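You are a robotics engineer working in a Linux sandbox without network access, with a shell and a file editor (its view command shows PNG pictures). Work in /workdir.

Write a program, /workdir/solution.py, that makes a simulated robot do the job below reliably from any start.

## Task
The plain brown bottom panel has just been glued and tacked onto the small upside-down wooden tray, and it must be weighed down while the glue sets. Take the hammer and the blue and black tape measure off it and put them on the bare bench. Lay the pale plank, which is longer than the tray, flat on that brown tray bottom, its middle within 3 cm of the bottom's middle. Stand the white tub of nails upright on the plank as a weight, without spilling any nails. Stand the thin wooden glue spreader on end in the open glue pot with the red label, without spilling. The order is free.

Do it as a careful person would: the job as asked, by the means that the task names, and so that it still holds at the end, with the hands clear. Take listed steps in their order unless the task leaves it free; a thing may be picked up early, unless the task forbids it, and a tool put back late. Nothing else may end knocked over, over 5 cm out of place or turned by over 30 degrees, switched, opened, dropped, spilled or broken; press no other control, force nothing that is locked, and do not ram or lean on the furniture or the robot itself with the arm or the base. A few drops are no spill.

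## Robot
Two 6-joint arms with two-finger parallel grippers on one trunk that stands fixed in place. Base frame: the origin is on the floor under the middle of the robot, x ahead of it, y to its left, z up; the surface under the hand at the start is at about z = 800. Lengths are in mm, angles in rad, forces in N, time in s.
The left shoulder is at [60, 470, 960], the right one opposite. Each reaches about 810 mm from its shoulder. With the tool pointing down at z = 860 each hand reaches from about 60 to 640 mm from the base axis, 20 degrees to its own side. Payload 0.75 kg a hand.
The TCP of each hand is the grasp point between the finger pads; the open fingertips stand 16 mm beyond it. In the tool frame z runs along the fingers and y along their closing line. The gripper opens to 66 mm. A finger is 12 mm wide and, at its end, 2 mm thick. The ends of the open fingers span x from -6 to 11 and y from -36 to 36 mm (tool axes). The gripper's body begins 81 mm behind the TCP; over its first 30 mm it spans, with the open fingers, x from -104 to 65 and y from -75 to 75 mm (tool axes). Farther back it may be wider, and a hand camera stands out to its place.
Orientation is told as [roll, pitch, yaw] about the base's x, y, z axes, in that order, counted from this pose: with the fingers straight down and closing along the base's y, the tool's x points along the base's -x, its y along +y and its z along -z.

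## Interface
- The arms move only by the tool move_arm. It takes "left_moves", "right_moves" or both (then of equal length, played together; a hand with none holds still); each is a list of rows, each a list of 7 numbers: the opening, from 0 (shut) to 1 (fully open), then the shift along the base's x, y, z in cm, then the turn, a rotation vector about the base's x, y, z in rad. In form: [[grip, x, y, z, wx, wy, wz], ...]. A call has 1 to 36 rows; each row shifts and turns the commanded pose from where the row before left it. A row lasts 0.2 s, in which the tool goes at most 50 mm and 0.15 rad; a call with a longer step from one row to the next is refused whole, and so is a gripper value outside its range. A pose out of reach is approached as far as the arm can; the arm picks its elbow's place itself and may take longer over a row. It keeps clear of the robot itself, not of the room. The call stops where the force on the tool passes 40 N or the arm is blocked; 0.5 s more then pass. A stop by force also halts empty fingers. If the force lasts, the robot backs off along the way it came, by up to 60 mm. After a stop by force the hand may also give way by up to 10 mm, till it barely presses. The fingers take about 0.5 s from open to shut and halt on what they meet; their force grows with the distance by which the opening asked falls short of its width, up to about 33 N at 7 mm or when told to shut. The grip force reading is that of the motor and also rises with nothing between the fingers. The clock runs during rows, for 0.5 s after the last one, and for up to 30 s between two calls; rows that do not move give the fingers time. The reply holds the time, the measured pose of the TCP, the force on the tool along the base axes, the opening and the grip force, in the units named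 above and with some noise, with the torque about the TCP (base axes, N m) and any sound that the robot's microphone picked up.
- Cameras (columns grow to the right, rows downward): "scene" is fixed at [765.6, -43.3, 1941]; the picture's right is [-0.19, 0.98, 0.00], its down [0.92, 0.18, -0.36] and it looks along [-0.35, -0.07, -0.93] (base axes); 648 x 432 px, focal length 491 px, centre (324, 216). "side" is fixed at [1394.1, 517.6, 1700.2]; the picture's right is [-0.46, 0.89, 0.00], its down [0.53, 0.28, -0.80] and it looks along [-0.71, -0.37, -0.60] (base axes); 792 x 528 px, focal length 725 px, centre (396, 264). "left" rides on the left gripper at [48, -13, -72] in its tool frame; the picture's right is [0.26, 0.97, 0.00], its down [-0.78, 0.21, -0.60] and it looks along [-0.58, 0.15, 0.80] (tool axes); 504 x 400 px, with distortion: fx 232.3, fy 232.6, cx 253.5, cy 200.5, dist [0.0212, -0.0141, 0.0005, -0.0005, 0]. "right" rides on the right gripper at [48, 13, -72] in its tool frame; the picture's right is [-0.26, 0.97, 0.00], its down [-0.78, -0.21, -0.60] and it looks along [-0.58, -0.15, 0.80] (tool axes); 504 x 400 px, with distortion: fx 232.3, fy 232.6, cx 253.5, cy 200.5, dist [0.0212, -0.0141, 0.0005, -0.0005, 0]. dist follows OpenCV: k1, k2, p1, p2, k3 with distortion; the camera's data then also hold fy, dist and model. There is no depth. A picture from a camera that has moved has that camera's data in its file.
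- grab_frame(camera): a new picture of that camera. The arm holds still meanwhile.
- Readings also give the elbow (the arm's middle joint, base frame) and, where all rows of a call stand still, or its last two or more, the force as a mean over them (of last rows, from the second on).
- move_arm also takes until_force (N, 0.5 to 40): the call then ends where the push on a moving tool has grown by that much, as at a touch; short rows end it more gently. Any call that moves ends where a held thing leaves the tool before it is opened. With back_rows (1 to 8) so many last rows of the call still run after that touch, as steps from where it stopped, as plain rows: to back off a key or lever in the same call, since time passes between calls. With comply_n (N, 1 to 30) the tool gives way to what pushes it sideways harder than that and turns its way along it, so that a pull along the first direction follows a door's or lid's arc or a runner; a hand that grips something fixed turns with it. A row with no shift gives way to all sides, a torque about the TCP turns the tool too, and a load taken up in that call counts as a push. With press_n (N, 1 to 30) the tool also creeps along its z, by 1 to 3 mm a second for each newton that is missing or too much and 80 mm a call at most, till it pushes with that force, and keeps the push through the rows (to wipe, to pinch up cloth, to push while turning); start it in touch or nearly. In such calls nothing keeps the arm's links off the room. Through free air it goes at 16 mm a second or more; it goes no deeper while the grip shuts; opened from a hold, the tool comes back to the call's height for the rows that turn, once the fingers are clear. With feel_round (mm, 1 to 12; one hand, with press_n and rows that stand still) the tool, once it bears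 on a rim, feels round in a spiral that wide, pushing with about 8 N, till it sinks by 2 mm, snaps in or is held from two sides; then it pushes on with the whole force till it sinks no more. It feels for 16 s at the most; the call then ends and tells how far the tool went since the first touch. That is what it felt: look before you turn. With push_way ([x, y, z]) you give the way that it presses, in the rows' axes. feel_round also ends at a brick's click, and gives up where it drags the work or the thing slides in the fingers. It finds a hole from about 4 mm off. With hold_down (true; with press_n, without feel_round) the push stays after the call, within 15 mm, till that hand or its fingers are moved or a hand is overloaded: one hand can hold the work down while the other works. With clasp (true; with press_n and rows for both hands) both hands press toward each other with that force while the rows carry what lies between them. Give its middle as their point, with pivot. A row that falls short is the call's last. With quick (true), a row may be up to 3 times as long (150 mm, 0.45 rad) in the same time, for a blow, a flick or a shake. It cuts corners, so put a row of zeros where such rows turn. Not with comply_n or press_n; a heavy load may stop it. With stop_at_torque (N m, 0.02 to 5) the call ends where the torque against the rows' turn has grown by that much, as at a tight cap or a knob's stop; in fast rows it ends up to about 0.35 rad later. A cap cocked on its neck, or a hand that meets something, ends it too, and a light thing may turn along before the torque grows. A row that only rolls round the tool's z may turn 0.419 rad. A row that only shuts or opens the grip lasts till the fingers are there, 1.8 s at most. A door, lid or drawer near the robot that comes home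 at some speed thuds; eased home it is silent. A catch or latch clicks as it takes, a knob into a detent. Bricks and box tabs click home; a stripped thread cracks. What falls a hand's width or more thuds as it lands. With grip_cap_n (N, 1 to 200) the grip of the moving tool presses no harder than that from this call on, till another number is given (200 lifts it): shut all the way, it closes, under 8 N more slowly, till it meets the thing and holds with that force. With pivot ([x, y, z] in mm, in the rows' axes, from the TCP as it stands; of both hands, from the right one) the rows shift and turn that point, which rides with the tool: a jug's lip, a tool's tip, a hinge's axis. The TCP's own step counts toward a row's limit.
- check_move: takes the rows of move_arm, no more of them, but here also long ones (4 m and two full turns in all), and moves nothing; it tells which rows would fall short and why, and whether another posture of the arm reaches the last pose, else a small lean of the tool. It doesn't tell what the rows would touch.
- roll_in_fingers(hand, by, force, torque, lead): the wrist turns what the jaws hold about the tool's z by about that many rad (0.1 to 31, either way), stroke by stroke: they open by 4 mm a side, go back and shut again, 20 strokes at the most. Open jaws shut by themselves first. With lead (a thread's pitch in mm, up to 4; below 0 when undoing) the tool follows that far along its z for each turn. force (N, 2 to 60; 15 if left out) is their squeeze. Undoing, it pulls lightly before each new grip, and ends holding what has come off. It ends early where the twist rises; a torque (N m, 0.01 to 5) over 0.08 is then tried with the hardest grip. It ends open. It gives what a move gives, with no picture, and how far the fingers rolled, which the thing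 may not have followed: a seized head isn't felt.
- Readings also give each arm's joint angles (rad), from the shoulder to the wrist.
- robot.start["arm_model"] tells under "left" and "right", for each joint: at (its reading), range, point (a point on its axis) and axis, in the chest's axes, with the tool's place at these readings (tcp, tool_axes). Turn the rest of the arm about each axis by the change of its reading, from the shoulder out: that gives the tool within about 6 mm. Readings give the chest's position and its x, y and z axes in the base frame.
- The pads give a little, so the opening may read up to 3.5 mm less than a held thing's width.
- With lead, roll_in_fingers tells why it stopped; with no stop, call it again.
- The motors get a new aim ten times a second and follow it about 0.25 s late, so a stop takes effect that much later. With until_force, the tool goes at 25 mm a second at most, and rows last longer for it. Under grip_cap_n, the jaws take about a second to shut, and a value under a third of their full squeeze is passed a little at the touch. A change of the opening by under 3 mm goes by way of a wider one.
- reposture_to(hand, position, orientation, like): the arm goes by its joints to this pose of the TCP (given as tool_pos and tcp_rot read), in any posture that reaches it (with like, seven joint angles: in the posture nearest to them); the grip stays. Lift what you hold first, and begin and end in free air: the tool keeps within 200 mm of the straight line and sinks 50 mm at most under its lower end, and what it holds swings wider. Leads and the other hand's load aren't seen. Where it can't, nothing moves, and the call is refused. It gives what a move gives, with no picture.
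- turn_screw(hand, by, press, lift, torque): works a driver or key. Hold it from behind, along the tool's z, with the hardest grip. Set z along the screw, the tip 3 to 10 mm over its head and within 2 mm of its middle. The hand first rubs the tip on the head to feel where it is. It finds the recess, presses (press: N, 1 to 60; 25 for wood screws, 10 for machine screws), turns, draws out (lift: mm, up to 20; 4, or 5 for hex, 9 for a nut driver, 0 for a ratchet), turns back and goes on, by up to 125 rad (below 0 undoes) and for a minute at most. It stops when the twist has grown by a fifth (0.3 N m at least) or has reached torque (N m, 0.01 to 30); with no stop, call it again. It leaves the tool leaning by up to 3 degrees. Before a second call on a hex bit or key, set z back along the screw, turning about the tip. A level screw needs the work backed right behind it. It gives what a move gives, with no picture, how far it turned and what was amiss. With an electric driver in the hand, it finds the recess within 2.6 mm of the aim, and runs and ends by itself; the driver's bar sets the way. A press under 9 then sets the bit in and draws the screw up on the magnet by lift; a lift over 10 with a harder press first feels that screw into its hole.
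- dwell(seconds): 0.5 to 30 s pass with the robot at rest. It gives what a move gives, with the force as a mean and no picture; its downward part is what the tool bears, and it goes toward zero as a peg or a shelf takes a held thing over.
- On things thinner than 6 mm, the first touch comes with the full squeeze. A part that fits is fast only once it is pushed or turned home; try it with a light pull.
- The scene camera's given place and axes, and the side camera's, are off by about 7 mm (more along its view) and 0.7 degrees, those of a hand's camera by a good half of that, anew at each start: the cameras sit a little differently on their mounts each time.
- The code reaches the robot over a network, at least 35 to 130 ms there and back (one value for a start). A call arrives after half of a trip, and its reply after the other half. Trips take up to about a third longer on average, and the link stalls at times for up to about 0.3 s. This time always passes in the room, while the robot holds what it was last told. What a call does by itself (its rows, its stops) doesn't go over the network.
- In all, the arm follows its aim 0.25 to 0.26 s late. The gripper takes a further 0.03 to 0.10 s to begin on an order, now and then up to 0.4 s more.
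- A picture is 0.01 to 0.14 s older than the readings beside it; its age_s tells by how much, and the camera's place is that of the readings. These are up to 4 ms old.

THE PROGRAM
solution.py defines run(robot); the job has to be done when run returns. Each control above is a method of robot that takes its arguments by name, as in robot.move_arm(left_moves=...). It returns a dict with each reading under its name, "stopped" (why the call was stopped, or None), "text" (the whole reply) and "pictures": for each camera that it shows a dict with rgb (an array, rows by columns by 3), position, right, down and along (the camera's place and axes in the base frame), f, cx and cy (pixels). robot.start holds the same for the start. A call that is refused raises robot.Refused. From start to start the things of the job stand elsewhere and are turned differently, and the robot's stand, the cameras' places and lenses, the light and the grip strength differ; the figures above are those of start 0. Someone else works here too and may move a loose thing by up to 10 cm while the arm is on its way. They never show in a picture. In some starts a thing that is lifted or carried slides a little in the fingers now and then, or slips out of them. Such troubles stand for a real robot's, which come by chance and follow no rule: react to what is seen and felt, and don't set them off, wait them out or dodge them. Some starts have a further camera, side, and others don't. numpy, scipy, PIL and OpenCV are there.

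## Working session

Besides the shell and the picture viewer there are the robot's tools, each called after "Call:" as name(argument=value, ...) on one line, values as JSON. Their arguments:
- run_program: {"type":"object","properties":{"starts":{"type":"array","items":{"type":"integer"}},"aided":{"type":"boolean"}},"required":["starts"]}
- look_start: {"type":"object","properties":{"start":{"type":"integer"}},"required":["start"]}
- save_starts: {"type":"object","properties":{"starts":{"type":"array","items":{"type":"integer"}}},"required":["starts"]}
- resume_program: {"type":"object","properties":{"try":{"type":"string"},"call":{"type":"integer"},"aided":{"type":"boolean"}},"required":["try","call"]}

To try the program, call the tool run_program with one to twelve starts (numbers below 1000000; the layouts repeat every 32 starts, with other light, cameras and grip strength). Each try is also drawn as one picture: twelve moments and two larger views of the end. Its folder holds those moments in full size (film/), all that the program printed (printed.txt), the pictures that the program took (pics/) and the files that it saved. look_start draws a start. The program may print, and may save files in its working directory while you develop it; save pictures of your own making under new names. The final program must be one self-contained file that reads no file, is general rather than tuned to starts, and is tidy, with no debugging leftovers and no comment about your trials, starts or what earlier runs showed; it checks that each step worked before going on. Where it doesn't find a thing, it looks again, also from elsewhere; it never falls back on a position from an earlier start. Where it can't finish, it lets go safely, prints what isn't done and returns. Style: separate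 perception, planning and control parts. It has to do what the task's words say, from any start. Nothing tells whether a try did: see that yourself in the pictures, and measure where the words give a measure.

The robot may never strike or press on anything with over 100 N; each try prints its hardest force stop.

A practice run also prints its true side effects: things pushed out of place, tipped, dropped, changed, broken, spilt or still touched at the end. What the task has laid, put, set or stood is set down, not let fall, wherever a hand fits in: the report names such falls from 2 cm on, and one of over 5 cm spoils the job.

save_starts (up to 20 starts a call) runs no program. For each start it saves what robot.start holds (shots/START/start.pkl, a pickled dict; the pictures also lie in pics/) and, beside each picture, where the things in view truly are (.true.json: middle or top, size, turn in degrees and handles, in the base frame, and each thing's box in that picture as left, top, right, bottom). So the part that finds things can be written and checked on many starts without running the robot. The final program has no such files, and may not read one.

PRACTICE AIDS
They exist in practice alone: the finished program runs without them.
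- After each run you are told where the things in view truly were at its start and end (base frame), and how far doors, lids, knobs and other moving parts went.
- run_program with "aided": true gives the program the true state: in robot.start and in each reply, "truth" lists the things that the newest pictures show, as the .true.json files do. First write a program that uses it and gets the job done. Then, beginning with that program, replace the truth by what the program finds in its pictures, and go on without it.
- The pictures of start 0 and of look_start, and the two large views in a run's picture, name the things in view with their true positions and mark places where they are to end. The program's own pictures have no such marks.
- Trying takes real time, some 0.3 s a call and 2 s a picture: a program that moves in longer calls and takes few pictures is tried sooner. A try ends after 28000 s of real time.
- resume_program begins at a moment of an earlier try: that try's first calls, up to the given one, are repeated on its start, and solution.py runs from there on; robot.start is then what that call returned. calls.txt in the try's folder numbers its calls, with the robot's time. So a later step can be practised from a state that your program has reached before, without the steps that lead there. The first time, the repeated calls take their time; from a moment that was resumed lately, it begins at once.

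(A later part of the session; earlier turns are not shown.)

```bash
cd /workdir; cat src/e_world.py src/f_arm.py
```

```text
from d_hand_view import *


LEAST_SCORE = {'tray': 0.8, 'plank': 1.0, 'nail tub': 1.05, 'tape measure': 0.9, 'hammer': 0.82,
               'glue pot': 0.8, 'glue spreader': 0.85}


class Rating(NamedTuple):
    """What the views say of a thing in a certain place."""
    thing: Thing
    edges: float          # how clearly its outline shows
    weight: float         # how much of its outline is in view, summed over the views
    colours: float        # how well its colours agree; None if they are hidden

    @property
    def surplus(self):
        least = LEAST_SCORE[self.thing.name]
        return self.edges + (least - 0.6 if self.colours is None else self.colours / 2) - least

    @property
    def good(self):
        return self.colours is not None and self.surplus > 0 and self.edges > 0.45 and self.weight > 0.3

    @property
    def doubtful(self):
        return self.surplus < 0.1

    @property
    def merit(self):
        return (self.surplus + 0.25) * self.weight


class World:
    """Where the things of the job are, and where the bench is bare.

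    things    the last known place of each thing
    lost      the things that no longer show there
    fallen    the things that slipped from the hand and have not been set down since
    """

    REGION = np.array([(200, -750), (850, 750)])
    RESTS_ON = {'tape measure': ['tray'], 'hammer': ['tray'], 'plank': ['tray'], 'nail tub': ['plank', 'tray']}
    ROOM_GRID = level_grid((150, -950), (950, 950), 5)

    def __init__(self):
        self.things, self.lost, self.fallen = {}, set(), set()
        self.map = self._room = self._backdrop = None

    def knows(self, *names):
        return all(name in self.things and name not in self.lost for name in names)

    def bodies(self, *but):
        return [body for name, thing in self.things.items() if name not in but for body in thing.bodies]

    def support(self, thing):
        """The thing that another rests on; None for the bench."""
        for base in filter(None, map(self.things.get, self.RESTS_ON.get(thing.name, []))):
            if abs(base.top - thing.place[2]) < 8 and base.covers([thing.middle], 12)[0]:
                return base
        return None

    def gaps_below(self, thing):
        """How far each point of a thing's skin could sink before it meets the bench or another thing."""
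        skin = thing.skin
        grounds = [body.top_at(skin) for body in self.bodies(thing.name)]
        return skin[:, 2] - np.max([np.full(len(skin), BENCH), *grounds], 0)

    def offset(self, name, base):
        """Where a thing's foot is in the frame of the thing that should bear it; None if it rests elsewhere."""
        if not self.knows(name) or base not in self.things or self.support(self.things[name]) is not self.things[base]:
            return None
        return apply(inverse(self.things[base].pose), [self.things[name].place])[0, :2]

    def lies_aside(self, name):
        return self.knows(name) and name not in self.fallen and self.things[name].place[2] < BENCH + 5

    def plank_laid(self):
        offset = self.offset('plank', 'tray')
        return offset is not None and length(offset) < 23 and 'plank' not in self.fallen

    def tub_stands(self):
        offset = self.offset('nail tub', 'plank')
        return offset is not None and (np.abs(offset) < (60, 16)).all() and 'nail tub' not in self.fallen

    def spreader_stands(self):
        return self.knows('glue spreader') and self.things['glue spreader'].shape is SPREADER_IN_POT

    def room(self, points):
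        """How far points are from the nearest spot that is not bare bench."""
        return sample(self._room, (points[..., :2] - self.ROOM_GRID[0, 0, :2])[..., ::-1] / 5)

    def chart(self, scene):
        """Map the bench's speckle and its bare parts from a picture of the scene camera."""
        self.map = BenchMap(scene, self.bodies())
        if not self.spreader_stands():
            self._backdrop = scene
        pixels = scene.project(self.ROOM_GRID)
        foreign = np.max([scene.looks['odd'], scene.looks['flat'], scene.specks()], 0)
        bare = (smooth(sample(foreign, pixels), 0.8) < 0.5) & scene.frames(pixels)
        bare &= sample(scene.uncovered(self.bodies(), 0), pixels) > 0.5
        self._room = 5 * cv2.distanceTransform(bare.astype(np.uint8), cv2.DIST_L2, 5)

    def put(self, thing):
        """Note that a thing has been set down. The spreader, once let go of in the pot, may lean any way."""
        upended = thing.shape in SPREADERS and thing.top > BENCH + POT.height
        self.things[thing.name] = Thing(SPREADER_IN_POT, self.things['glue pot'].pose) if upended else thing
        self.fallen.discard(thing.name)

    def drop(self, name):
        """Note that a thing has fallen out of the hand: it lies somewhere below where it was."""
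        level = self.things[name].levelled()
        self.things[name] = Thing(level.shape, raised(level.pose, -self.gaps_below(level).min()))
        self.lost.add(name)
        self.fallen.add(name)

    def track(self, names, views, watched=()):
        """Follow known things to where the views show them, and note as lost those that should show and do not.

        Things that are watched are fitted anew and sought nearby even where they seem to be in place.
        """
        for name in SHAPES:
            if name not in names or not self.knows(name) or self.things[name].shape is SPREADER_IN_POT:
                continue
            known = self._rate(self.things[name], views)
            if known.weight < 0.15 or (name not in watched and known.edges > 0.6):
                continue
            known = self._follow(known, views, 0.03 if name in watched else -0.1)
            self.things[name] = known.thing
            if known.edges < 0.42 and known.weight > 0.4:
                self.lost.add(name)

    def check_pot(self, scene):
        """Tell if the spreader is in the pot: then the pot's mouth, and little round it, has changed since it was empty."""
        name, put_in = 'glue spreader', self.spreader_stands()
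        if put_in or name in self.lost & self.fallen:
            pot = self.things['glue pot']
            mouth, around = (change(self._backdrop, scene, pot.place + ring(*radii, POT.height))
                             for radii in ((0, 30), (42, 54)))
            if mouth - around > (0.15 if put_in else 0.35) and around < 0.45:
                self.things[name] = Thing(SPREADER_IN_POT, pot.pose)
                self.lost.discard(name)
            else:
                self.lost.add(name)

    def find(self, names, views, reach):
        """Seek things within a reach of where they last were, or all over the bench if they are yet unseen."""
        for name in (name for name in SHAPES if name in names):
            last = self.things.get(name)
            found = self._search(name, views, self._around(last, reach) if last else self.REGION)
            if found:
                self.things[name] = found.thing
                self.lost.discard(name)
            elif last:
                self.lost.add(name)

    def _around(self, thing, reach):
        return np.clip(thing.place[:2] + np.array([[-reach], [reach]]), *self.REGION)

    def _in_front(self, thing):
        """The bodies that may hide a part of a thing."""
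        return [body for body in self.bodies(thing.name, *self.lost) if body.high[2] > thing.place[2] + 3]

    def _refit(self, thing, views):
        return fit_resting(views, thing, self._in_front(thing))

    def _rate(self, thing, views):
        bodies = self._in_front(thing)
        colours = [likeness(view, thing, bodies) for view in views if view.trust(thing.place)]
        colours = max((each for each in colours if each is not None), default=None)
        return Rating(thing, *edge_evidence(views, thing, bodies), colours)

    def _follow(self, known, views, leniency):
        """The rating of a resting thing after a new fit; or at another place nearby, if that is clearly better."""
        refitted = self._rate(self._refit(known.thing, views), views)
        if refitted.edges > max(known.edges - leniency, 0.55):
            known = refitted
        other = self._search(known.thing.name, views, self._around(known.thing, 130), known.thing)
        better = other and other.merit > known.merit + 0.06 * known.weight
        if better and known.colours is None:
            better = other.edges > known.edges + 0.15
        return other if better and (known.doubtful or other.thing.overlaps(known.thing)) else known

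    def _guesses(self, name, views, region):
        supports = [self.things[other] for other in self.RESTS_ON.get(name, []) if other in self.things]
        shapes = [shape for shape in SHAPES[name] if shape is not SPREADER_ON_EDGE or name in self.lost & self.fallen]
        for view, shape, support in product(views, shapes, [None] + supports):
            low, high = np.clip(region, view.eye[:2] - view.range, view.eye[:2] + view.range)
            if support:
                low = np.maximum(low, support.bodies[0].low[:2] - shape.radius / 2)
                high = np.minimum(high, support.bodies[0].high[:2] + shape.radius / 2)
            if (high - low > 6).all():
                for pose in candidates(view, shape, support.top if support else BENCH, low, high, 4):
                    yield Thing(shape, pose)
                    if name in self.fallen and shape.radius > 100:
                        yield from self._propped(Thing(shape, pose), view.eye)

    def _propped(self, seen, eye):
        """The ways in which a long thing may lie across or against others, if from an eye it looks like a level one."""
        for weight in seen.shape.balance + np.array([-22, 22]):
            thing = seen
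            for _ in range(3):
                place = eye + (seen.place - eye) * (thing.place[2] - eye[2]) / (seen.place[2] - eye[2])
                thing = self._sunk(Thing(seen.shape, frame(thing.pose[:3, :3], place)), weight)
            if thing.leans or abs(thing.place[2] - seen.place[2]) > 5:
                yield thing

    def _sunk(self, thing, weight):
        """A thing let down, and tipped a little, till the point of its axis at which its weight acts lies lowest."""
        pivot = apply(thing.pose, [(weight, 0, 0)])[0]
        levers = np.cross(thing.skin - pivot, Z)[:, :2]
        rise, *tip = linprog((1, 0, 0), -np.c_[np.ones(len(levers)), levers], self.gaps_below(thing),
                             bounds=[(None, None), (-0.25, 0.25), (-0.25, 0.25)]).x
        return Thing(thing.shape, frame(turn([*tip, 0]), pivot + rise * Z) @ shift(-pivot) @ thing.pose)

    def _slid(self, thing, views):
        """A long thing, moved along itself to where its ends show best."""
        if thing.shape.radius < 100:
            return thing
        bodies = self._in_front(thing)
        slid = [Thing(thing.shape, thing.pose @ shift(step * X)) for step in sorted(range(-105, 106, 7), key=abs)]
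        evidence = np.array([edge_evidence(views, each, bodies) for each in slid])
        return slid[np.argmax((evidence[:, 0] - 0.45) * evidence[:, 1])]

    def _search(self, name, views, region, known=None):
        """The rating of the likeliest place of a thing within a region; None if none is good enough."""
        guesses = [*self._guesses(name, views, region), *([self._slid(known, views)] if known else [])]
        ratings = [self._rate(self._refit(guess, views), views) for guess in guesses if self._possible(guess, 12)]
        return max((each for each in ratings if each.good and self._possible(each.thing, 7)),
                   key=lambda each: each.merit, default=None)

    def _possible(self, thing, overlap):
        """Whether a thing is borne by what is under it and runs through none of the things found before it."""
        earlier = filter(self.knows, list(SHAPES)[:list(SHAPES).index(thing.name)])
        if any(body.distance(thing.skin).min() < -overlap for name in earlier for body in self.things[name].bodies):
            return False
        if thing.name in self.fallen:
            return self.gaps_below(thing).min() < overlap
        return thing.place[2] < BENCH + 5 or self.support(thing) is not None
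from e_world import *


# ======================================================================================
# Planning
# ======================================================================================

class Arm:
    """Kinematics of one arm in its elbow-up posture, and what has been learnt of its readings' error."""

    UPPER, FOREARM, HAND, ELBOW_OFFSET = 305.9, 300.0, 200.0, 0.196
    EASY_STRETCH, FULL_STRETCH = 545.0, 586.0
    MAP_SPREAD = 12.0

    def __init__(self, start, side):
        model = start['arm_model'][side]
        chest = frame(np.array(start['chest axes']).T, start['chest position'])
        self.side = side
        self.shoulder = apply(chest, model['point'])[1]
        self.limits = np.delete(model['range'], 2, 0)
        self.limits[4, 0] = 0.2
        count = len(self._causes(np.zeros(6)))
        self._amounts, self._doubt = np.zeros(count), np.eye(count)

    def joints(self, poses):
        """The joint angles for tool poses."""
        x, y, z = np.moveaxis(self._wrist(poses), -1, 0)
        cosine = (x * x + y * y + z * z - self.UPPER ** 2 - self.FOREARM ** 2) / (2 * self.UPPER * self.FOREARM)
        bend = np.arccos(np.clip(cosine, -1, 1))
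        upper = np.arctan2(np.hypot(x, y), z) - np.arctan2(np.sin(bend), self.UPPER / self.FOREARM + np.cos(bend))
        waist = np.arctan2(y, x)
        wrist = about(Y, -upper - bend) @ about(Z, -waist) @ poses[..., :3, :3]
        return np.stack([waist, upper - self.ELBOW_OFFSET, bend + self.ELBOW_OFFSET,
                         np.arctan2(wrist[..., 1, 2], wrist[..., 0, 2]), np.arccos(np.clip(wrist[..., 2, 2], -1, 1)),
                         np.arctan2(wrist[..., 2, 1], -wrist[..., 2, 0])], -1)

    def _wrist(self, poses):
        return poses[..., :3, 3] - self.HAND * poses[..., :3, 2] - self.shoulder

    def stretch(self, poses):
        return length(self._wrist(poses))

    def links(self, joints):
        """The tool's pose, and for every joint a point on its axis and that axis."""
        waist, shoulder, elbow, twist, bend, roll = np.moveaxis(joints, -1, 0)
        plane = about(Z, waist)
        forearm = plane @ about(Y, shoulder + elbow)
        hand = forearm @ about(Z, twist) @ about(Y, bend)
        elbow_place = self.shoulder + self.UPPER * (plane @ about(Y, shoulder + self.ELBOW_OFFSET))[..., 2]
        wrist_place = elbow_place + self.FOREARM * forearm[..., 2]
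        points = np.broadcast_arrays(self.shoulder, self.shoulder, elbow_place, *[wrist_place] * 3)
        axes = plane[..., 2], plane[..., 1], plane[..., 1], forearm[..., 2], hand[..., 1], hand[..., 2]
        tool = frame(hand @ about(Z, roll), wrist_place + self.HAND * hand[..., 2])
        return tool, np.stack(points, -2), np.stack(axes, -2)

    def tightness(self, poses):
        """How near the arm is to each of its limits in these poses: 0 well within it, 1 at the last safe point."""
        readings = moved(poses, -self._error(poses))
        joints, wrist = self.joints(readings), self._wrist(readings)
        slack = np.minimum(joints - self.limits[:, 0], self.limits[:, 1] - joints).min(-1)
        return np.maximum([(length(wrist) - self.EASY_STRETCH) / (self.FULL_STRETCH - self.EASY_STRETCH),
                           (0.4 - slack) / 0.28, (190 - length(wrist[..., :2])) / 80, (240 - length(wrist)) / 70], 0)

    def strain(self, poses):
        """A cost for holding the tool in each pose: 0 well within reach, infinite beyond it."""
        tightness = self.tightness(poses)
        return np.where(tightness.max(0) < 1, 2 * (tightness ** 2).sum(0), np.inf)

    def _causes(self, joints):
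        """The error of the tool's pose that a usual amount of each of its causes gives."""
        tool, points, axes = self.links(joints)
        place, middle = tool[..., None, :3, 3], np.array([450, 0, BENCH])
        tool_axes = np.swapaxes(tool[..., :3, :3], -1, -2)
        base_axes = np.broadcast_to(np.eye(3), tool_axes.shape)

        def shifted(ways):
            return np.concatenate([ways, 0 * ways], -1)

        def turned(axes, points):
            return np.concatenate([np.cross(axes, place - points), axes], -1)

        map_error = (self.MAP_SPREAD * shifted(base_axes), 0.005 * turned(base_axes, middle),
                     0.007 * shifted(place - middle))
        joint_zeros = 0.025 * turned(axes, points)
        sag = (0.003 * turned(axes, points) * length((place - points)[..., :2])[..., None] / 400)[..., 1:3, :]
        mount_error = shifted(tool_axes), 0.003 * turned(tool_axes, place)
        return np.concatenate([*map_error, joint_zeros, sag, *mount_error], -2)

    def learn(self, reading, true, covariance):
        """Take in where the tool truly was at a reading, by a Kalman filter."""
        causes = self._causes(self.joints(reading))
        self._doubt += 0.002 * np.eye(len(causes))
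        total = causes.T @ self._doubt @ causes + covariance + np.diag((0.5 * STEP_SCALE) ** 2)
        gain = self._doubt @ causes @ np.linalg.inv(total)
        self._amounts += gain @ (difference(reading, true) - self._amounts @ causes)
        self._doubt -= gain @ total @ gain.T

    def doubt(self, reading):
        """How far, in mm, the bench may lie from where the hand's camera expects it."""
        causes = self._causes(self.joints(reading))
        return length(np.sqrt(np.diag(causes.T @ self._doubt @ causes)) / STEP_SCALE)

    @property
    def map_shift(self):
        """Where the base frame's origin lies in the map."""
        return self.MAP_SPREAD * self._amounts[:3]

    def _error(self, readings):
        return self._amounts @ self._causes(self.joints(readings))

    def true(self, readings):
        return moved(readings, self._error(readings))

    def reading(self, poses):
        """What the tool's pose will read when it truly is at these poses."""
        return moved(poses, -self._error(moved(poses, -self._error(poses))))
```

```bash
cd /workdir; cat src/g_plan.py
```

```text
from f_arm import *


LIFT = 24.0
PARKED = (130, 770, 1120, 1.2)
LOOKOUTS = [[(330, 470, 1070, 0), (330, 400, 1100, -1.2)], [(400, 150, 1040, -2.0), (470, 450, 1040, 1.3)]]


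def station(side, x, y, z, yaw):
    """A pose with the fingers down, given for the left hand and mirrored for the right."""
    sign = 1 if side == 'left' else -1
    return frame(about(Z, sign * yaw) @ TOOL_DOWN, (x, sign * y, z))


class Options(NamedTuple):
    """Poses to choose from, each with a cost."""
    poses: np.ndarray
    costs: np.ndarray

    @classmethod
    def of(cls, pairs):
        poses, costs = zip(*pairs)
        return cls(np.array(poses), np.array(costs, float))

    def best(self, count):
        order = np.argsort(self.costs)[:count]
        order = order[np.isfinite(self.costs[order])]
        return Options(self.poses[order], self.costs[order])


class Handling(NamedTuple):
    """How a kind of thing is taken hold of."""
    grasps: Options       # tool poses in the thing's frame
    width: tuple          # what the opening reads with the thing held
    opening: float        # the opening before and after
    standoff: float       # how far the hand backs off to be clear of it
    speed: float          # mm a row with the thing held
    squares: bool = True        # whether the shutting fingers turn it square to them
    away: Callable = backed     # the way along which the hand backs off


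def grasp(tips, azimuth, lean, tilt, opening):
    """A tool pose with the fingertips at a point, or as near as they get above the surface.

    The hand's camera faces the azimuth, the fingers lean that way and tilt across it.
    """
    rotation = about(Z, azimuth) @ about(X, tilt) @ about(Y, -lean) @ TOOL_DOWN
    pose = frame(rotation, tips - rotation @ FINGERTIPS)
    return shift(max(0, 2.5 - apply(pose, finger_skin(opening))[:, 2].min()) * Z) @ pose


ALL_TURNS = frame(about(Z, np.radians(range(0, 360, 15))))
LEANS = np.radians([-28, -20, -10, 0, 10, 20, 28, 34, 40, 46, 52])


def cross_grasps(holds, opening, tilts, skews=(0,)):
    """Grasps across a thing. A hold is a point for the fingertips, the way the thing runs there, and a cost."""
    return Options.of(
        (grasp(tips, way + end + skew, lean, tilt, opening), cost + 2 * lean ** 2 + (8 + 6 * cost) * abs(tilt) + 3 * abs(skew))
        for (tips, way, cost), end, lean, tilt, skew in product(holds, (0, np.pi), LEANS, tilts, skews))


def hammer_grasps(side):
    """Grasps near the hammer's centre of mass: on the neck of the handle, or on the blunt end of the head."""
    holds = [((x, 0, 0), 0, (x - 26) / 10) for x in (26, 33, 42, 54)] + [((0, -28 * side, 0), np.pi / 2, 1.2)]
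    return cross_grasps(holds, 48, (0, -0.1, 0.1), (0, -0.2, 0.2, -0.4, 0.4))


def plank_grasps(places, heights, tilts):
    holds = [((x, 0, height), 0, abs(x) / 20 + height / 10 - 0.5) for x, height in product(places, heights)]
    return cross_grasps(holds, 66, tilts)


def rim_grasps(depth=27.0):
    """Grasps on the tub's sloping wall, with the part of the fingers that overlaps it centred on its curve."""
    def pose(angle, way, lean):
        tips = (TUB_WALL - TUB_SLOPE * depth, 0.6 * way * depth * np.tan(lean), TUB.height - depth)
        return grasp(about(Z, angle) @ tips, angle + way * np.pi / 2, lean, way * TUB_SLOPE, 26)

    return Options.of((pose(angle, way, lean), 3 * lean ** 2)
                      for angle, way, lean in product(np.radians(range(0, 360, 15)), (1, -1), LEANS))


def chord_grasps(side):
    """Grasps on the toppled tape measure, which is wider than the jaws, along the chords that fit between them.

    The fingers lean so that the edges with which they touch it stand upright.
    """
    chords = [(-7.8, -18.8, -1.95, 0), (22.1, 1.4, 0.05, 0.5), (19.8, 5.3, 0.25, 0.6), (23, -7, -0.35, 1.2)]
    leans = [(np.pi, 20, 0), (np.pi, 14, 0.5), (np.pi, 27, 0.5), (0, -12, 0), (0, -6, 0.5), (0, -19, 0.5)]
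    return Options.of((grasp((x, side * y, 8), side * way + end, np.radians(lean), tilt, 66), cost + more + 8 * abs(tilt))
                      for (x, y, way, cost), (end, lean, more), tilt in product(chords, leans, (0, -0.07, 0.07)))


def spreader_grasps():
    """Grasps on the clean part, at best leaning so that the hand stays above the pot when the spreader hangs upright."""
    holds = [(-42, 0), (-32, 0.6), (-58, 0.4), (-78, 1), (-5, 2), (30, 2.5)]
    leans = [(0, 30, 0), (0, 20, 0.3), (0, 10, 0.9), (0, 0, 1.6), (0, -12, 2.6),
             (np.pi, -25, 1.5), (np.pi, -12, 2), (np.pi, 0, 2.5), (np.pi, 12, 3)]
    return Options.of((grasp((x, 0, 0), azimuth + skew, np.radians(lean), tilt, 40), cost + more + 3 * abs(skew) + 8 * abs(tilt))
                      for (x, cost), (azimuth, lean, more), skew, tilt
                      in product(holds, leans, (0, -0.25, 0.25), (0, -0.15, 0.15)))


HANDLING = {
    TAPE: Handling(cross_grasps([((x, 0, 27), 0, abs(x) / 20) for x in (-8, 0, 8)], 58, (0, -0.1, 0.1), (0, -0.2, 0.2)),
                   (26, 38), 58, 62, 22),
    HAMMERS[0]: Handling(hammer_grasps(1), (15, 33), 48, 50, 20),
    HAMMERS[1]: Handling(hammer_grasps(-1), (15, 33), 48, 50, 20),
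    TOPPLED_TAPES[0]: Handling(chord_grasps(1), (44, 64), 66, 45, 16, False),
    TOPPLED_TAPES[1]: Handling(chord_grasps(-1), (44, 64), 66, 45, 16, False),
    PLANK: Handling(plank_grasps(range(-45, 46, 15), (5, 10), np.linspace(-0.2, 0.2, 7)), (47, 59), 66, 45, 20),
    TUB: Handling(rim_grasps(), (1, 9), 26, 52, 14, False, drawn_up),
    **dict.fromkeys(SPREADERS, Handling(spreader_grasps(), (4, 22), 40, 45, 22))}


class Goal(NamedTuple):
    """Where a thing may be set down."""
    places: Options
    on: tuple = ()                # the thing that it goes on or in
    hover: float = LIFT           # the height from which it is lowered there
    retreat: float = 0.0          # how much farther than usual the hand backs off from there
    grasps: Options = None        # grasps to use in place of the usual ones


def bench_goal(world, thing, arms, reserved=(), shunned=()):
    """Bare bench near a thing, within reach of these arms and out of the way of what is still to be done."""
    shape = thing.shape
    turns = np.radians(range(0, 360, 15) if shape.period else [0])
    poses = frame(about(Z, heading(thing.pose) + turns), level_grid((280, -700), (760, 700), 15).reshape(-1, 1, 3))
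    poses = poses[world.room(apply(poses, [shape.middle])[..., 0, :]) > 20]
    costs = length(poses[:, :2, 3] - thing.place[:2]) / 150 + 0.4 * np.abs(wrapped(heading(poses) - heading(thing.pose)))
    for arm in arms:
        distance = length(poses[:, :2, 3] - arm.shoulder[:2])
        costs += 4 * ramp(distance, 520, 740) + ramp(distance, 330, 230)
    for place, radius in shunned:
        costs += 3 * ramp(length(apply(poses, [shape.middle])[:, 0, :2] - place), radius + 60, radius - 60)
    for other in (world.things[name] for name in ('nail tub', 'glue pot') if name in world.things and name != thing.name):
        way = np.linspace(thing.middle, apply(poses, [shape.middle])[:, 0], 12)
        costs += 3 * ramp(length((way - other.place)[..., :2]).min(0) - other.shape.radius, 60, 10)
    outline = shape.skin[np.unique(np.round(shape.skin / (20, 20, 40)), axis=0, return_index=True)[1]]
    room = world.room(apply(poses, outline[outline[:, 2] < 25])).min(-1)
    poses, costs = Options(poses, np.where(room > 12, costs + ramp(room, 40, 12), np.inf)).best(2500)
    for other in [other for other in world.things.values() if other.name != thing.name] + list(reserved):
        gaps = clearance(poses, outline, other.bodies)
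        costs += np.where(gaps > 12, 0.5 * ramp(gaps, 35, 12), np.inf)
        if other.name in ('plank', 'nail tub', 'glue spreader') and other.place[2] < BENCH + 10:
            costs += 3 * ramp(gaps, 15 + 0.7 * shape.height, 12)
    if not shape.period:
        poses, costs = Options(poses, costs).best(60)
        return Goal(Options((poses[:, None] @ ALL_TURNS).reshape(-1, 4, 4), np.repeat(costs, len(ALL_TURNS))))
    return Goal(Options(poses, costs).best(500))


def plank_room(world):
    """The plank as it is to lie on the tray, and the space below it."""
    return [Thing(PLANK, raised(world.things['tray'].pose, height)) for height in (11, TRAY.height)]


def aside_goal(world, thing, arm):
    """A place on the bare bench that is out of the way of the other arm, the plank and a hammer still to follow."""
    reserved = plank_room(world)
    shunned = [(arm.shoulder[:2] * (1, -1), 700)]
    plank, hammer = (world.things.get(name, thing) for name in ('plank', 'hammer'))
    if hammer.name != thing.name and world.support(hammer):
        places = bench_goal(world, hammer, [arm], reserved, shunned).places
        reserved += [Thing(hammer.shape, pose) for pose in places.poses[:1]]
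    if thing.shape.height > TRAY.height:
        shunned.append(((plank.place + world.things['tray'].place)[:2] / 2, 180))
    return bench_goal(world, thing, [arm], reserved, shunned)


def plank_goal(world, thing, arm):
    """On the tray's middle, along it where that is possible, and clear of what stands beside the tray."""
    poses, costs = Options.of(
        (world.things['tray'].pose @ frame(about(Z, end + skew), (x, y, TRAY.height)), 5 * abs(skew) + np.hypot(x, y) / 8)
        for end, skew, (x, y) in product((0, np.pi), np.radians([0, -7, 7, -14, 14]),
                                         [(0, 0), (12, 0), (-12, 0), (0, 10), (0, -10)]))
    gaps = clearance(poses, PLANK.skin, world.bodies('plank', 'tray'))
    return Goal(Options(poses, np.where(gaps > 12, costs + ramp(gaps, 25, 12), np.inf)).best(len(poses)), ('tray',))


def drag_goal(world, thing, arm):
    """A little aside, for a plank that lies too close against something; it is drawn there by a free end."""
    poses, costs = bench_goal(world, thing, [arm]).places
    near = (np.abs(wrapped(heading(poses) - heading(thing.pose))) < 0.3) & (length(poses[:, :2, 3] - thing.place[:2]) < 140)
    return Goal(Options(poses[near], costs[near]), grasps=plank_grasps((-158, -135, -105, -75, 75, 105, 135, 158), [5], [0]))


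def tub_in_the_way(world):
    return bool(world.support(world.things['nail tub'])) or not len(plank_goal(world, None, None).places.poses)


def tub_goal(world, thing, arm):
    plank = world.things['plank']
    middle = (inverse(plank.pose) @ world.things['tray'].pose)[0, 3]
    return Goal(Options.of((plank.pose @ shift((middle + x, 0, PLANK.height)) @ turned, abs(x) / 12)
                           for x, turned in product(range(-24, 25, 12), ALL_TURNS)), ('plank',))


def pot_goal(world, thing, arm):
    floor = world.things['glue pot'].place + POT_FLOOR * Z
    tip = thing.shape.middle + thing.shape.corners[:, 0].max() * X
    return Goal(Options.of((frame(about(Z, angle) @ about(Y, np.pi / 2), floor) @ shift(-tip), 0)
                           for angle in np.radians(range(0, 360, 10))), ('glue pot',), POT.height + 28, 60)


def clearance(poses, points, bodies):
    """For each tool pose, the least distance of points that ride with the tool from the bodies."""
    places = apply(poses, points)
    result = np.full(len(poses), 60.0)
    for body in bodies:
        near = ((places.min(1) < body.high + 40) & (places.max(1) > body.low - 40)).all(-1)
        if near.any():
            result[near] = np.minimum(result[near], body.distance(places[near]).min(-1))
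    return result


class Leg(NamedTuple):
    """A move to a pose, either straight or along the arc that the joints make."""
    end: np.ndarray
    by_joints: bool = False

    def path(self, arm, start):
        way = difference(start, self.end)
        count = int(max(length(way[:3]) / 12, length(way[3:]) / 0.06)) + 2
        if not self.by_joints:
            return blend(start, self.end, count)
        first, last = arm.joints(start), arm.joints(self.end)
        return arm.links(np.linspace(first, last, max(count, int(np.abs(last - first).max() / 0.06))))[0]


class Planner:
    """Chooses grasps, places and clear ways for one arm among the known things."""

    def __init__(self, arm, world):
        self.arm, self.world = arm, world

    def obstacles(self, *but):
        return [BENCH_TOP, ROBOT_DECK.at(shift(self.arm.map_shift)), *self.world.bodies(*but)]

    def reachable(self, path):
        turns = np.abs(np.diff(self.arm.joints(path), axis=0))
        tightness = self.arm.tightness(path)
        return (tightness < np.maximum(tightness[:, :1], 1) + 0.03).all() and turns.max() < 0.4

    def route(self, start, end, opening, load=None):
        """The lowest clear way between two poses in free air, with a load given in the tool's frame."""
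        bodies = self.obstacles(load and load.name)
        points = np.concatenate([PALM_SKIN, finger_skin(opening)] + ([load.skin] if load else []))
        margin = min(20, clearance(np.array([start, end]), points, bodies).min() - 3)
        low, high = sorted((start[2, 3], end[2, 3]))
        for level in np.r_[np.arange(low, high - 10, 50), high + np.array([0, 15, 30, 50, 75, 105, 140])]:
            first, last = (raised(pose, max(0, level - pose[2, 3])) for pose in (start, end))
            legs = [Leg(first), Leg(last, not load or load.shape in SPREADERS), Leg(end)]
            if not legs[1].by_joints and length(difference(first, last)[3:]) > 2.95:
                break
            paths = [leg.path(self.arm, before.end) for before, leg in zip([Leg(start), *legs], legs)]
            if all(map(self.reachable, paths)) and clearance(np.concatenate(paths), points, bodies).min() > margin:
                return [leg for leg, path in zip(legs, paths) if not np.allclose(path[0], path[-1], atol=0.01)]
        return None

    def highest(self, pose, most, tightest=0.9):
        """A pose raised by as much, up to a limit, as the arm can."""
        poses = raised(pose, np.linspace(0, most, 11)[:, None])
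        tightness = self.arm.tightness(poses).max(0)
        return poses[np.cumprod(tightness[1:] < max(tightest, tightness[0] + 0.12)).sum()]

    def escape(self, start, end):
        """A way up and over everything, for a hand that is too near something for a planned route."""
        return [Leg(self.highest(start, max(end[2, 3] - start[2, 3], 0))), Leg(end, True)]

    def crowding(self, poses, thing):
        """A cost for going in to these tool poses round a thing, and out again; infinite if the hand would touch."""
        handling = HANDLING[thing.shape]
        fingers = finger_skin(handling.opening)
        bodies = self.obstacles(thing.name)
        beside = [body for body in bodies if body.high[2] > thing.place[2] + 3]
        gaps = np.min([np.minimum(clearance(stage, fingers, beside), clearance(stage, PALM_SKIN, bodies + thing.bodies) - 5)
                       for stage in (handling.away(poses, share * handling.standoff) for share in (0, 0.5, 1))], 0)
        return np.where(gaps > 1.5, ramp(gaps, 20, 8) + 4 * ramp(gaps, 8, 1.5), np.inf)

    def grasps(self, thing, goal):
        """The workable grasps of a thing that promise best for taking it to a goal, as tool poses in its frame."""
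        handling = HANDLING[thing.shape]
        grasps, costs = goal.grasps or handling.grasps
        poses = thing.pose @ grasps
        stages = poses, handling.away(poses, handling.standoff), raised(poses, 30)
        grasps, costs = Options(grasps, costs + np.max([self.arm.strain(stage) for stage in stages], 0)).best(700)
        if not len(grasps):
            return Options(grasps, costs)
        some = np.s_[::len(goal.places.poses) // 50 + 1]
        hovers = raised(goal.places.poses[some] @ grasps[:, None], goal.hover)
        onward = np.minimum((goal.places.costs[some] + self.arm.strain(hovers)).min(1), 12)
        kept = np.argsort(costs + onward)[:300]
        grasps, costs, onward = grasps[kept], costs[kept] + self.crowding(thing.pose @ grasps[kept], thing), onward[kept]
        for share in () if thing.shape is TUB else (0, 0.3, 0.6):
            gaps = clearance(backed(grasps, share * handling.standoff), finger_skin(handling.opening), thing.shape.bodies)
            costs[gaps < 2.5] = np.inf
        kept = np.argsort(costs + onward)[:min(60, np.isfinite(costs).sum())]
        return Options(grasps[kept], costs[kept])

    def deliveries(self, shape, starts, holds, goal):
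        """Workable ways to take a thing to its goal, the best first.

        starts are the tool's poses once it is lifted, holds the tool's poses in the thing's frame.
        Yields (cost, index of the hold, place, route to above the place).
        """
        if not len(goal.places.poses):
            return
        handling = HANDLING[shape]
        ends = goal.places.poses @ holds[:, None]
        hovers = raised(ends, goal.hover)
        travel = length(self.arm.joints(hovers) - self.arm.joints(starts.poses)[:, None])
        costs = starts.costs[:, None] + goal.places.costs + 0.3 * travel + np.maximum(*map(self.arm.strain, (ends, hovers)))
        checked = routed = 0
        for flat in np.argsort(costs, axis=None):
            i, j = np.unravel_index(flat, costs.shape)
            checked += 1
            if not np.isfinite(costs[i, j]) or checked > 600 or routed > 30:
                return
            placed = Thing(shape, goal.places.poses[j])
            cost = costs[i, j] + self.crowding(ends[i, j][None], placed)[0]
            if np.isfinite(cost + self.arm.strain(handling.away(ends[i, j], handling.standoff + goal.retreat))):
                routed += 1
                load = Thing(shape, inverse(holds[i]))
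                route = self.route(starts.poses[i], hovers[i, j], handling.width[1], load)
                if route is not None:
                    yield cost, i, placed, route

    def transfer(self, thing, goal):
        """The cheapest of the first few plans that take a thing to its goal: (cost, grasp), or None."""
        grasps = self.grasps(thing, goal) if len(goal.places.poses) else goal.places
        if not len(grasps.poses):
            return None
        lifted = Options(raised(thing.pose @ grasps.poses, LIFT), grasps.costs)
        plans = [(cost, grasps.poses[i]) for cost, i, _, _ in
                 islice(self.deliveries(thing.shape, lifted, aligned(thing.shape, grasps.poses), goal), 4)]
        return min(plans, key=lambda plan: plan[0], default=None)

    def delivery(self, tool, load, goal):
        """The best way on to its goal for a thing that is held: (the thing as placed, route), or None."""
        ways = self.deliveries(load.shape, Options(tool[None], np.zeros(1)), inverse(load.pose)[None], goal)
        best = min(islice(ways, 4), key=lambda way: way[0], default=None)
        return best and best[2:]


def aligned(shape, grasps):
    """Grasps as they turn out once the fingers have squared a flat-sided thing."""
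    if not HANDLING[shape].squares:
        return grasps
    square = about(Z, -wrapped(np.arctan2(grasps[..., 1, 1], grasps[..., 0, 1]), np.pi / 2))
    tips = grasps[..., :3, :3] @ FINGERTIPS + grasps[..., :3, 3]
    return shift(tips) @ frame(square) @ shift(-tips) @ grasps


class Plan(NamedTuple):
    cost: float
    side: str
    grasp: np.ndarray
    goal: Callable                # gives the goal from the world as it then is


def best_plan(planners, thing, goal_for):
    """The cheapest plan of either arm. goal_for(world, thing, arm) gives the goal."""
    plans = []
    for planner in planners:
        found = planner.transfer(thing, goal_for(planner.world, thing, planner.arm))
        if found:
            plans.append(Plan(found[0], planner.arm.side, found[1], goal_for))
    return min(plans, key=lambda plan: plan.cost, default=None)


def plan_step(planners, thing, goal_for):
    """Plan to take a thing to its goal; or, if that is hard, to a spot on the bench from which it is easy."""
    best = best_plan(planners, thing, goal_for)
    if goal_for is aside_goal or (best and best.cost < 4):
        return best
    world, tried = planners[0].world, []
    reserved = [] if thing.shape is PLANK else plank_room(world)
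    for pose in bench_goal(world, thing, [planner.arm for planner in planners], reserved).places.poses:
        if len(tried) == 8 or any(length(pose[:2, 3] - other) < 50 for other in tried + [thing.place[:2]]):
            continue
        tried.append(pose[:2, 3])
        second = best_plan(planners, Thing(thing.shape, pose), goal_for)
        first = second and best_plan(planners, thing, partial(spot_goal, pose))
        if first and (not best or first.cost + second.cost + 1 < best.cost):
            best = first._replace(cost=first.cost + second.cost + 1)
    return best_plan(planners, thing, drag_goal) if not best and thing.shape is PLANK else best


def spot_goal(pose, world, thing, arm):
    return Goal(Options.of((pose @ turned, 0) for turned in ALL_TURNS[:1 if thing.shape.period else None]))
```

```bash
cd /workdir; cat src/h_control.py src/i_job.py
```

```text
from g_plan import *


# ======================================================================================
# Control
# ======================================================================================

class Setback(Exception):
    """A step went otherwise than planned."""


class Stop(Setback):
    """The arm stopped short of its aim."""


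class Rig:
    """The robot's two hands and its scene camera."""

    def __init__(self, robot, world):
        self.robot, self.world, self.readings = robot, world, robot.start
        self.hands = {side: Hand(self, side) for side in ('left', 'right')}

    def picture(self, camera):
        return View(self.robot.grab_frame(camera=camera)['pictures'][camera])

    def scene(self):
        view = self.picture('scene')
        for hand in self.hands.values():
            view.block(hand.bodies(), 10)
        return view


class Hand:
    """One arm with its gripper and its camera. Poses are true ones, unless they are called readings."""

    FAST, SLOW = 34.0, 9.0

    def __init__(self, rig, side):
        self.rig, self.world, self.side = rig, rig.world, side
        self.arm = Arm(rig.robot.start, side)
        self.planner = Planner(self.arm, rig.world)
        self.mount = self.given_mount = inverse(self.reading) @ View(rig.robot.start['pictures'][side]).pose
        self.mount_known = False
        self.grip = 1.0
        self.load = self.first_sight = None

    def read(self, name):
        return np.asarray(self.rig.readings[f'{self.side}_{name}'], float)

    @property
    def reading(self):
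        return frame(Rotation.from_euler('xyz', self.read('tcp_rot')).as_matrix() @ TOOL_DOWN, self.read('tool_pos'))

    @property
    def pose(self):
        return self.arm.true(self.reading)

    @property
    def opening(self):
        return float(self.read('opening'))

    @property
    def presses(self):
        """Whether the tool bears down on something by more than the joints' friction can feign."""
        return self.read('contact_force')[2] > 16

    def bodies(self):
        joints = self.arm.links(self.arm.joints(self.pose))[1]
        cube = box(*[(-32, 32)] * 3)
        links = [Solid(np.r_[start + cube, end + cube]) for start, end in (joints[1:3], joints[2:4])]
        return links + [body.at(self.pose) for body in PALM + finger_bodies(self.opening)]

    def hold(self, load):
        """Note what the hand holds, in the tool's frame, and keep the world up to date with it."""
        self.load = load
        if load:
            self.world.things[load.name] = Thing(load.shape, self.pose @ load.pose)

    def send(self, steps):
        """Play steps of the tool with the present grip."""
        rows = [[float(self.grip), *map(float, step[:3] / 10), *map(float, step[3:])] for step in steps]
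        for first in range(0, len(rows), 36):
            self.rig.readings = self.rig.robot.move_arm(**{f'{self.side}_moves': rows[first:first + 36]})
            self.hold(self.load)
            if self.load and self.opening < HANDLING[self.load.shape].width[0]:
                name, self.load = self.load.name, None
                self.world.drop(name)
                raise Setback(f'the {name} slipped out of the fingers')
            if self.rig.readings['stopped'] and np.any(steps):
                raise Stop(f"the {self.side} arm {self.rig.readings['stopped']}")

    def move(self, leg, speed):
        """Go along a leg at a speed in mm a row, gently at its ends and where the arm is stretched."""
        readings = self.arm.reading(leg.path(self.arm, self.pose))
        steps = difference(readings[:-1], readings[1:])
        speeds = np.interp(self.arm.stretch(readings[1:]), (510, 570), (speed, 7))
        clock = np.r_[0, np.cumsum(np.maximum(length(steps[:, :3]), 280 * length(steps[:, 3:])) / speeds + 1e-9)]
        count = int(clock[-1]) + (3 if clock[-1] > 2 else 1)
        paces = np.minimum(np.minimum(np.arange(count), np.arange(count)[::-1]) + 1, 2.5)
        places = np.interp(np.r_[0, np.cumsum(paces)] / paces.sum() * clock[-1], clock, np.arange(len(clock)))
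        index = np.minimum(places.astype(int), len(steps) - 1)
        poses = moved(readings[index], steps[index] * (places - index)[:, None])
        self.send(difference(poses[:-1], poses[1:]))

    def miss(self, pose):
        miss = difference(self.pose, pose)
        return max(length(miss[:3]), 80 * length(miss[3:]))

    def settle(self, pose, tolerance, tries=3):
        """Make up for the soft joints' lag till the tool is within a tolerance of a pose."""
        for _ in range(tries):
            if self.miss(pose) > tolerance and not self.presses:
                self.move(Leg(pose), self.SLOW)
        if self.miss(pose) > 4 * tolerance + 5:
            raise Stop(f'the {self.side} hand fell short of its aim')

    def follow(self, route, speed):
        for leg in route:
            self.move(leg, speed)
            self.settle(leg.end, 6, 1)

    def rest(self):
        self.send(np.zeros((2, 6)))

    def set_opening(self, opening):
        self.grip = opening / FULL_OPENING
        self.rest()

    def look(self):
        """Take a picture, find from the bench in it where the hand truly is, and return the view."""
        view = self.rig.picture(self.side)
        reading = view.pose @ inverse(self.given_mount)
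        if not self.mount_known and self.opening > FULL_OPENING - 2:
            mount = locate_mount(view, self.given_mount, self.opening)
            if mount is not None:
                self.mount, self.mount_known = mount, True
        tool = self.arm.true(reading)
        view.pose = tool @ self.mount
        view.block([body.at(tool) for body in finger_bodies(self.opening + bool(self.load))], 2)
        covariance = self.world.map.locate(view, self.world.bodies(), np.clip(3 * self.arm.doubt(reading), 18, 75))
        if covariance is not None:
            tool = view.pose @ inverse(self.mount)
            lever = np.eye(6)
            lever[:3, 3:] = np.cross(tool[:3, 3] - view.eye, np.eye(3))
            unsure = np.diag((STEP_SCALE * (0 if self.mount_known else 4)) ** 2)
            self.arm.learn(reading, tool, lever @ covariance @ lever.T + unsure)
            view.pose = self.arm.true(reading) @ self.mount
        view.range = 550 * min(1, 4 / self.arm.doubt(reading))
        if self.load:
            self.world.things[self.load.name] = Thing(self.load.shape, self.arm.true(reading) @ self.load.pose)
        return view

    def travel(self, pose):
        """Take the empty hand to a pose in free air."""
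        route = self.planner.route(self.pose, pose, self.opening)
        if route is None:
            raise Setback(f'no clear way for the {self.side} hand')
        self.follow(route, self.FAST)

    def park(self):
        """Take the empty hand to where it hides nothing of the bench."""
        parked = station(self.side, *PARKED)
        route = self.planner.route(self.pose, parked, self.opening) if self.world.things else None
        self.follow(route or self.planner.escape(self.pose, parked), self.FAST)
        self.grip = 1.0

    def go_in(self, pose, handling):
        """From just before a grasp, bring the open fingers round a thing."""
        for distance in (16, 6):
            if not self.presses:
                self.move(Leg(handling.away(pose, distance)), self.SLOW)
        self.settle(pose, 1.5, 2)

    def take(self, thing, grasp):
        """Shut the fingers on a thing, and check by their opening that they have it."""
        least, most = HANDLING[thing.shape].width
        self.set_opening(0)
        if not least < self.opening < most:
            raise Setback(f'the fingers missed the {thing.name}')
        self.hold(Thing(thing.shape, inverse(aligned(thing.shape, grasp))))
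        self.first_sight = self.look() if thing.shape in SPREADERS else None

    def check_hold(self, view):
        """Make sure that the spreader, which has to go into a narrow mouth, still sits as it was taken."""
        if self.first_sight and has_swung(self.first_sight, view, self.mount, self.load):
            self.first_sight = None
            raise Setback('the glue spreader has swung in the fingers')

    def rise_to(self, height):
        """Go straight up, aiming beyond the height by what the arm lags at this reach."""
        if height > self.pose[2, 3] + 3:
            lifted = self.planner.highest(self.pose, height - self.pose[2, 3])
            self.move(Leg(raised(lifted, 0.04 * length((lifted[:3, 3] - self.arm.shoulder)[:2]))), self.SLOW)
            self.settle(lifted, 6, 2)

    def lower(self, pose):
        """Bring the load down towards where the tool has this pose, till the load is borne."""
        for height in (16, 9):
            if not self.presses:
                self.move(Leg(raised(pose, height)), self.SLOW)
        stalls = 0
        for _ in range(40):
            if stalls == 2 or self.presses:
                break
            before = self.pose[2, 3]
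            self.send([-3 * np.r_[Z, 0, 0, 0]])
            stalls = stalls + 1 if before - self.pose[2, 3] < 1.2 else 0
        self.send([5 * np.r_[Z, 0, 0, 0]])

    def take_up_slack(self):
        """After a move down, wind up the shoulder's friction, so that a move up keeps its line from the start."""
        hoisted = self.arm.links(self.arm.joints(self.reading) - (0, 0.02, 0, 0, 0, 0))[0]
        self.send([difference(self.reading, hoisted)] * 2)

    def let_go(self, handling, retreat=0.0):
        """Open the fingers and draw the hand back from between the things."""
        self.load = None
        self.set_opening(handling.opening)
        clear = handling.away(self.pose, handling.standoff + retreat)
        self.take_up_slack()
        self.move(Leg(clear), 1.5 * self.SLOW)
        self.settle(clear, 5, 1)
from h_control import *


# ======================================================================================
# The job
# ======================================================================================

class Job:
    """Looks at the bench, does the next open step, and looks again."""

    MOST_TRIES = 7

    def __init__(self, robot):
        self.robot, self.world = robot, World()
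        self.rig = Rig(robot, self.world)
        self.hands = list(self.rig.hands.values())
        self.tries, self.searches = Counter(), Counter()

    def run(self):
        for hand in self.hands:
            self.attempt(hand, hand.park)
        while True:
            self.survey()
            name, plan = self.next_move()
            if plan is None:
                break
            self.tries[name] += 1
            hand = self.rig.hands[plan.side]
            self.attempt(hand, self.transfer, hand, name, plan)
        for words in self.undone():
            print('Not done, or not seen to be done:', words)

    def undone(self):
        world = self.world
        steps = [('the tape measure onto the bare bench', world.lies_aside('tape measure')),
                 ('the hammer onto the bare bench', world.lies_aside('hammer')),
                 ('the plank onto the middle of the tray', world.plank_laid()),
                 ('the nail tub onto the plank', world.plank_laid() and world.tub_stands()),
                 ('the glue spreader into the pot', world.spreader_stands())]
        return [words for words, done in steps if not done]

    def open_moves(self):
        """What could be moved now, and to what goal, in the order of the job."""
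        world, tools = self.world, ('tape measure', 'hammer')
        if world.knows('tray'):
            yield from ((name, aside_goal) for name in tools if not world.lies_aside(name))
            if world.plank_laid():
                if not world.tub_stands():
                    yield 'nail tub', tub_goal
            elif world.knows('plank') and not any(world.offset(name, 'tray') is not None for name in tools):
                if 'nail tub' in world.things and tub_in_the_way(world):
                    yield 'nail tub', aside_goal
                else:
                    yield 'plank', plank_goal
        if world.knows('glue pot') and not world.spreader_stands():
            yield 'glue spreader', pot_goal

    def next_move(self):
        for name, goal_for in self.open_moves():
            if self.world.knows(name) and self.tries[name] < self.MOST_TRIES:
                plan = plan_step([hand.planner for hand in self.hands], self.world.things[name], goal_for)
                if plan:
                    return name, plan
        return None, None

    def survey(self):
        """Bring the world up to date from the scene camera, and from nearby for things that have to be sought."""
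        world, scene = self.world, self.rig.scene()
        reach = 220 if world.things else np.inf
        world.check_pot(scene)
        world.track(SHAPES, [scene], SHAPES)
        sought = [name for name in SHAPES if not world.knows(name) and self.searches[name] < self.MOST_TRIES]
        self.searches.update(sought)
        world.find(sought, [scene], reach)
        world.chart(scene)
        views = [scene]
        for lookouts in LOOKOUTS:
            if sought:
                for hand in self.hands:
                    self.attempt(hand, self.tour, hand, lookouts, views)
                world.find(sought, views, reach)
                world.chart(scene)
                sought = [name for name in sought if not world.knows(name)]

    def tour(self, hand, lookouts, views):
        for lookout in lookouts:
            hand.travel(station(hand.side, *lookout))
            views.append(hand.look())
        hand.park()

    def attempt(self, hand, action, *arguments):
        """Do something with a hand. After a setback, leave the hand empty and parked."""
        for step in (partial(action, *arguments), *[partial(self.recover, hand)] * 3, partial(self.give_up, hand)):
            try:
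                return step()
            except (Setback, self.robot.Refused) as reason:
                print('Setback:', reason)

    def recover(self, hand):
        """Put a load aside on the bare bench, and park."""
        hand.rest()
        if hand.load:
            self.deliver(hand, aside_goal)
        else:
            hand.rise_to(min(hand.pose[2, 3] + 60, BENCH + 150))
        hand.park()

    def give_up(self, hand):
        """Set a load down where it is, and park."""
        if hand.load:
            hand.lower(raised(hand.pose, -self.world.gaps_below(self.world.things[hand.load.name]).min()))
            hand.let_go(HANDLING[hand.load.shape])
        hand.park()

    def transfer(self, hand, name, plan):
        self.pick(hand, name, self.approach(hand, name, plan))
        self.deliver(hand, plan.goal)
        hand.park()

    def approach(self, hand, name, plan):
        """Bring the hand before a thing, planning anew if anything has moved meanwhile. Returns the grasp."""
        world, cost = self.world, plan.cost
        for _ in range(4):
            changed = self.go_before(hand, name, plan.grasp)
            if not changed:
                return plan.grasp
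            print('Not where it was:', ', '.join(changed))
            plan = world.knows(name) and best_plan([hand.planner], world.things[name], plan.goal)
            if not plan or plan.cost > cost + 1.5:
                break
        raise Setback(f'the way to the {name} has to be planned anew')

    def go_before(self, hand, name, grasp):
        """Go to above a grasp and then to just before it; stop where anything is seen to have moved, and return that."""
        thing = self.world.things[name]
        handling = HANDLING[thing.shape]
        before = handling.away(thing.pose @ grasp, handling.standoff)
        for pose in (hand.planner.highest(before, 90, 0.5), before):
            hand.travel(pose)
            changed = self.changes([hand.look(), self.rig.scene()], [name])
            if changed:
                break
        return changed

    def pick(self, hand, name, grasp):
        """Bring the fingers round a thing and shut them on it; or back off the same way."""
        things, handling = self.world.things, HANDLING[self.world.things[name].shape]
        hand.set_opening(handling.opening)
        try:
            hand.settle(handling.away(things[name].pose @ grasp, handling.standoff - 16), 2.5)
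            self.check_close_up(hand, name)
            hand.go_in(things[name].pose @ grasp, handling)
            self.check_close_up(hand, name)
            hand.take(things[name], grasp)
        except Setback:
            hand.let_go(handling)
            raise

    def check_close_up(self, hand, name):
        """With the hand close over a thing and hiding much of it, give way only if it shows in another place."""
        world, thing = self.world, self.world.things[name]
        world.track([name], [hand.look(), self.rig.scene()])
        world.lost.discard(name)
        if thing.apart(world.things[name]) > 12:
            raise Setback(f'not where it was: {name}')

    def changes(self, views, watched, held=None):
        """Follow the things in new views; returns those that have moved, and the watched ones that are lost."""
        world = self.world
        before = {name: thing for name, thing in world.things.items() if name != held}
        world.track(before, views, watched)
        return [name for name, thing in before.items()
                if (name in watched and name in world.lost) or thing.apart(world.things[name]) > 15]

    def deliver(self, hand, goal_for):
        """Set the load down at its goal, and let go of it."""
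        goal, placed = self.carry(hand, goal_for)
        pose = placed.pose @ inverse(hand.load.pose)
        hand.settle(raised(pose, goal.hover), 2.5)
        hand.lower(pose)
        if abs(hand.pose[2, 3] - pose[2, 3]) > 42:
            raise Setback(f'the {placed.name} has come down on something else')
        self.world.put(placed)
        hand.let_go(HANDLING[placed.shape], goal.retreat)

    def carry(self, hand, goal_for):
        """Lift the load, take it to above its goal and make sure of both from there. Returns the goal and the place."""
        world, name = self.world, hand.load.name
        height = hand.pose[2, 3] + LIFT
        for _ in range(12):
            try:
                hand.rise_to(height)
                goal = goal_for(world, world.things[name], hand.arm)
                delivery = hand.planner.delivery(hand.pose, hand.load, goal)
                if delivery is None:
                    raise Setback(f'no clear way for the {name}')
                placed, route = delivery
                hand.follow(route, HANDLING[placed.shape].speed)
            except Stop as reason:
                print('Setback:', reason)
                height, placed = max(height, hand.pose[2, 3] + 10), None
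            views = [hand.look(), self.rig.scene()]
            changed = self.changes(views, goal.on if placed else (), name)
            if placed and not world.knows(*goal.on):
                break
            if placed and not changed:
                if goal.on:
                    hand.check_hold(views[0])
                return goal, placed
        raise Setback(f'the place for the {name} cannot be made sure of')


def run(robot):
    Job(robot).run()
```

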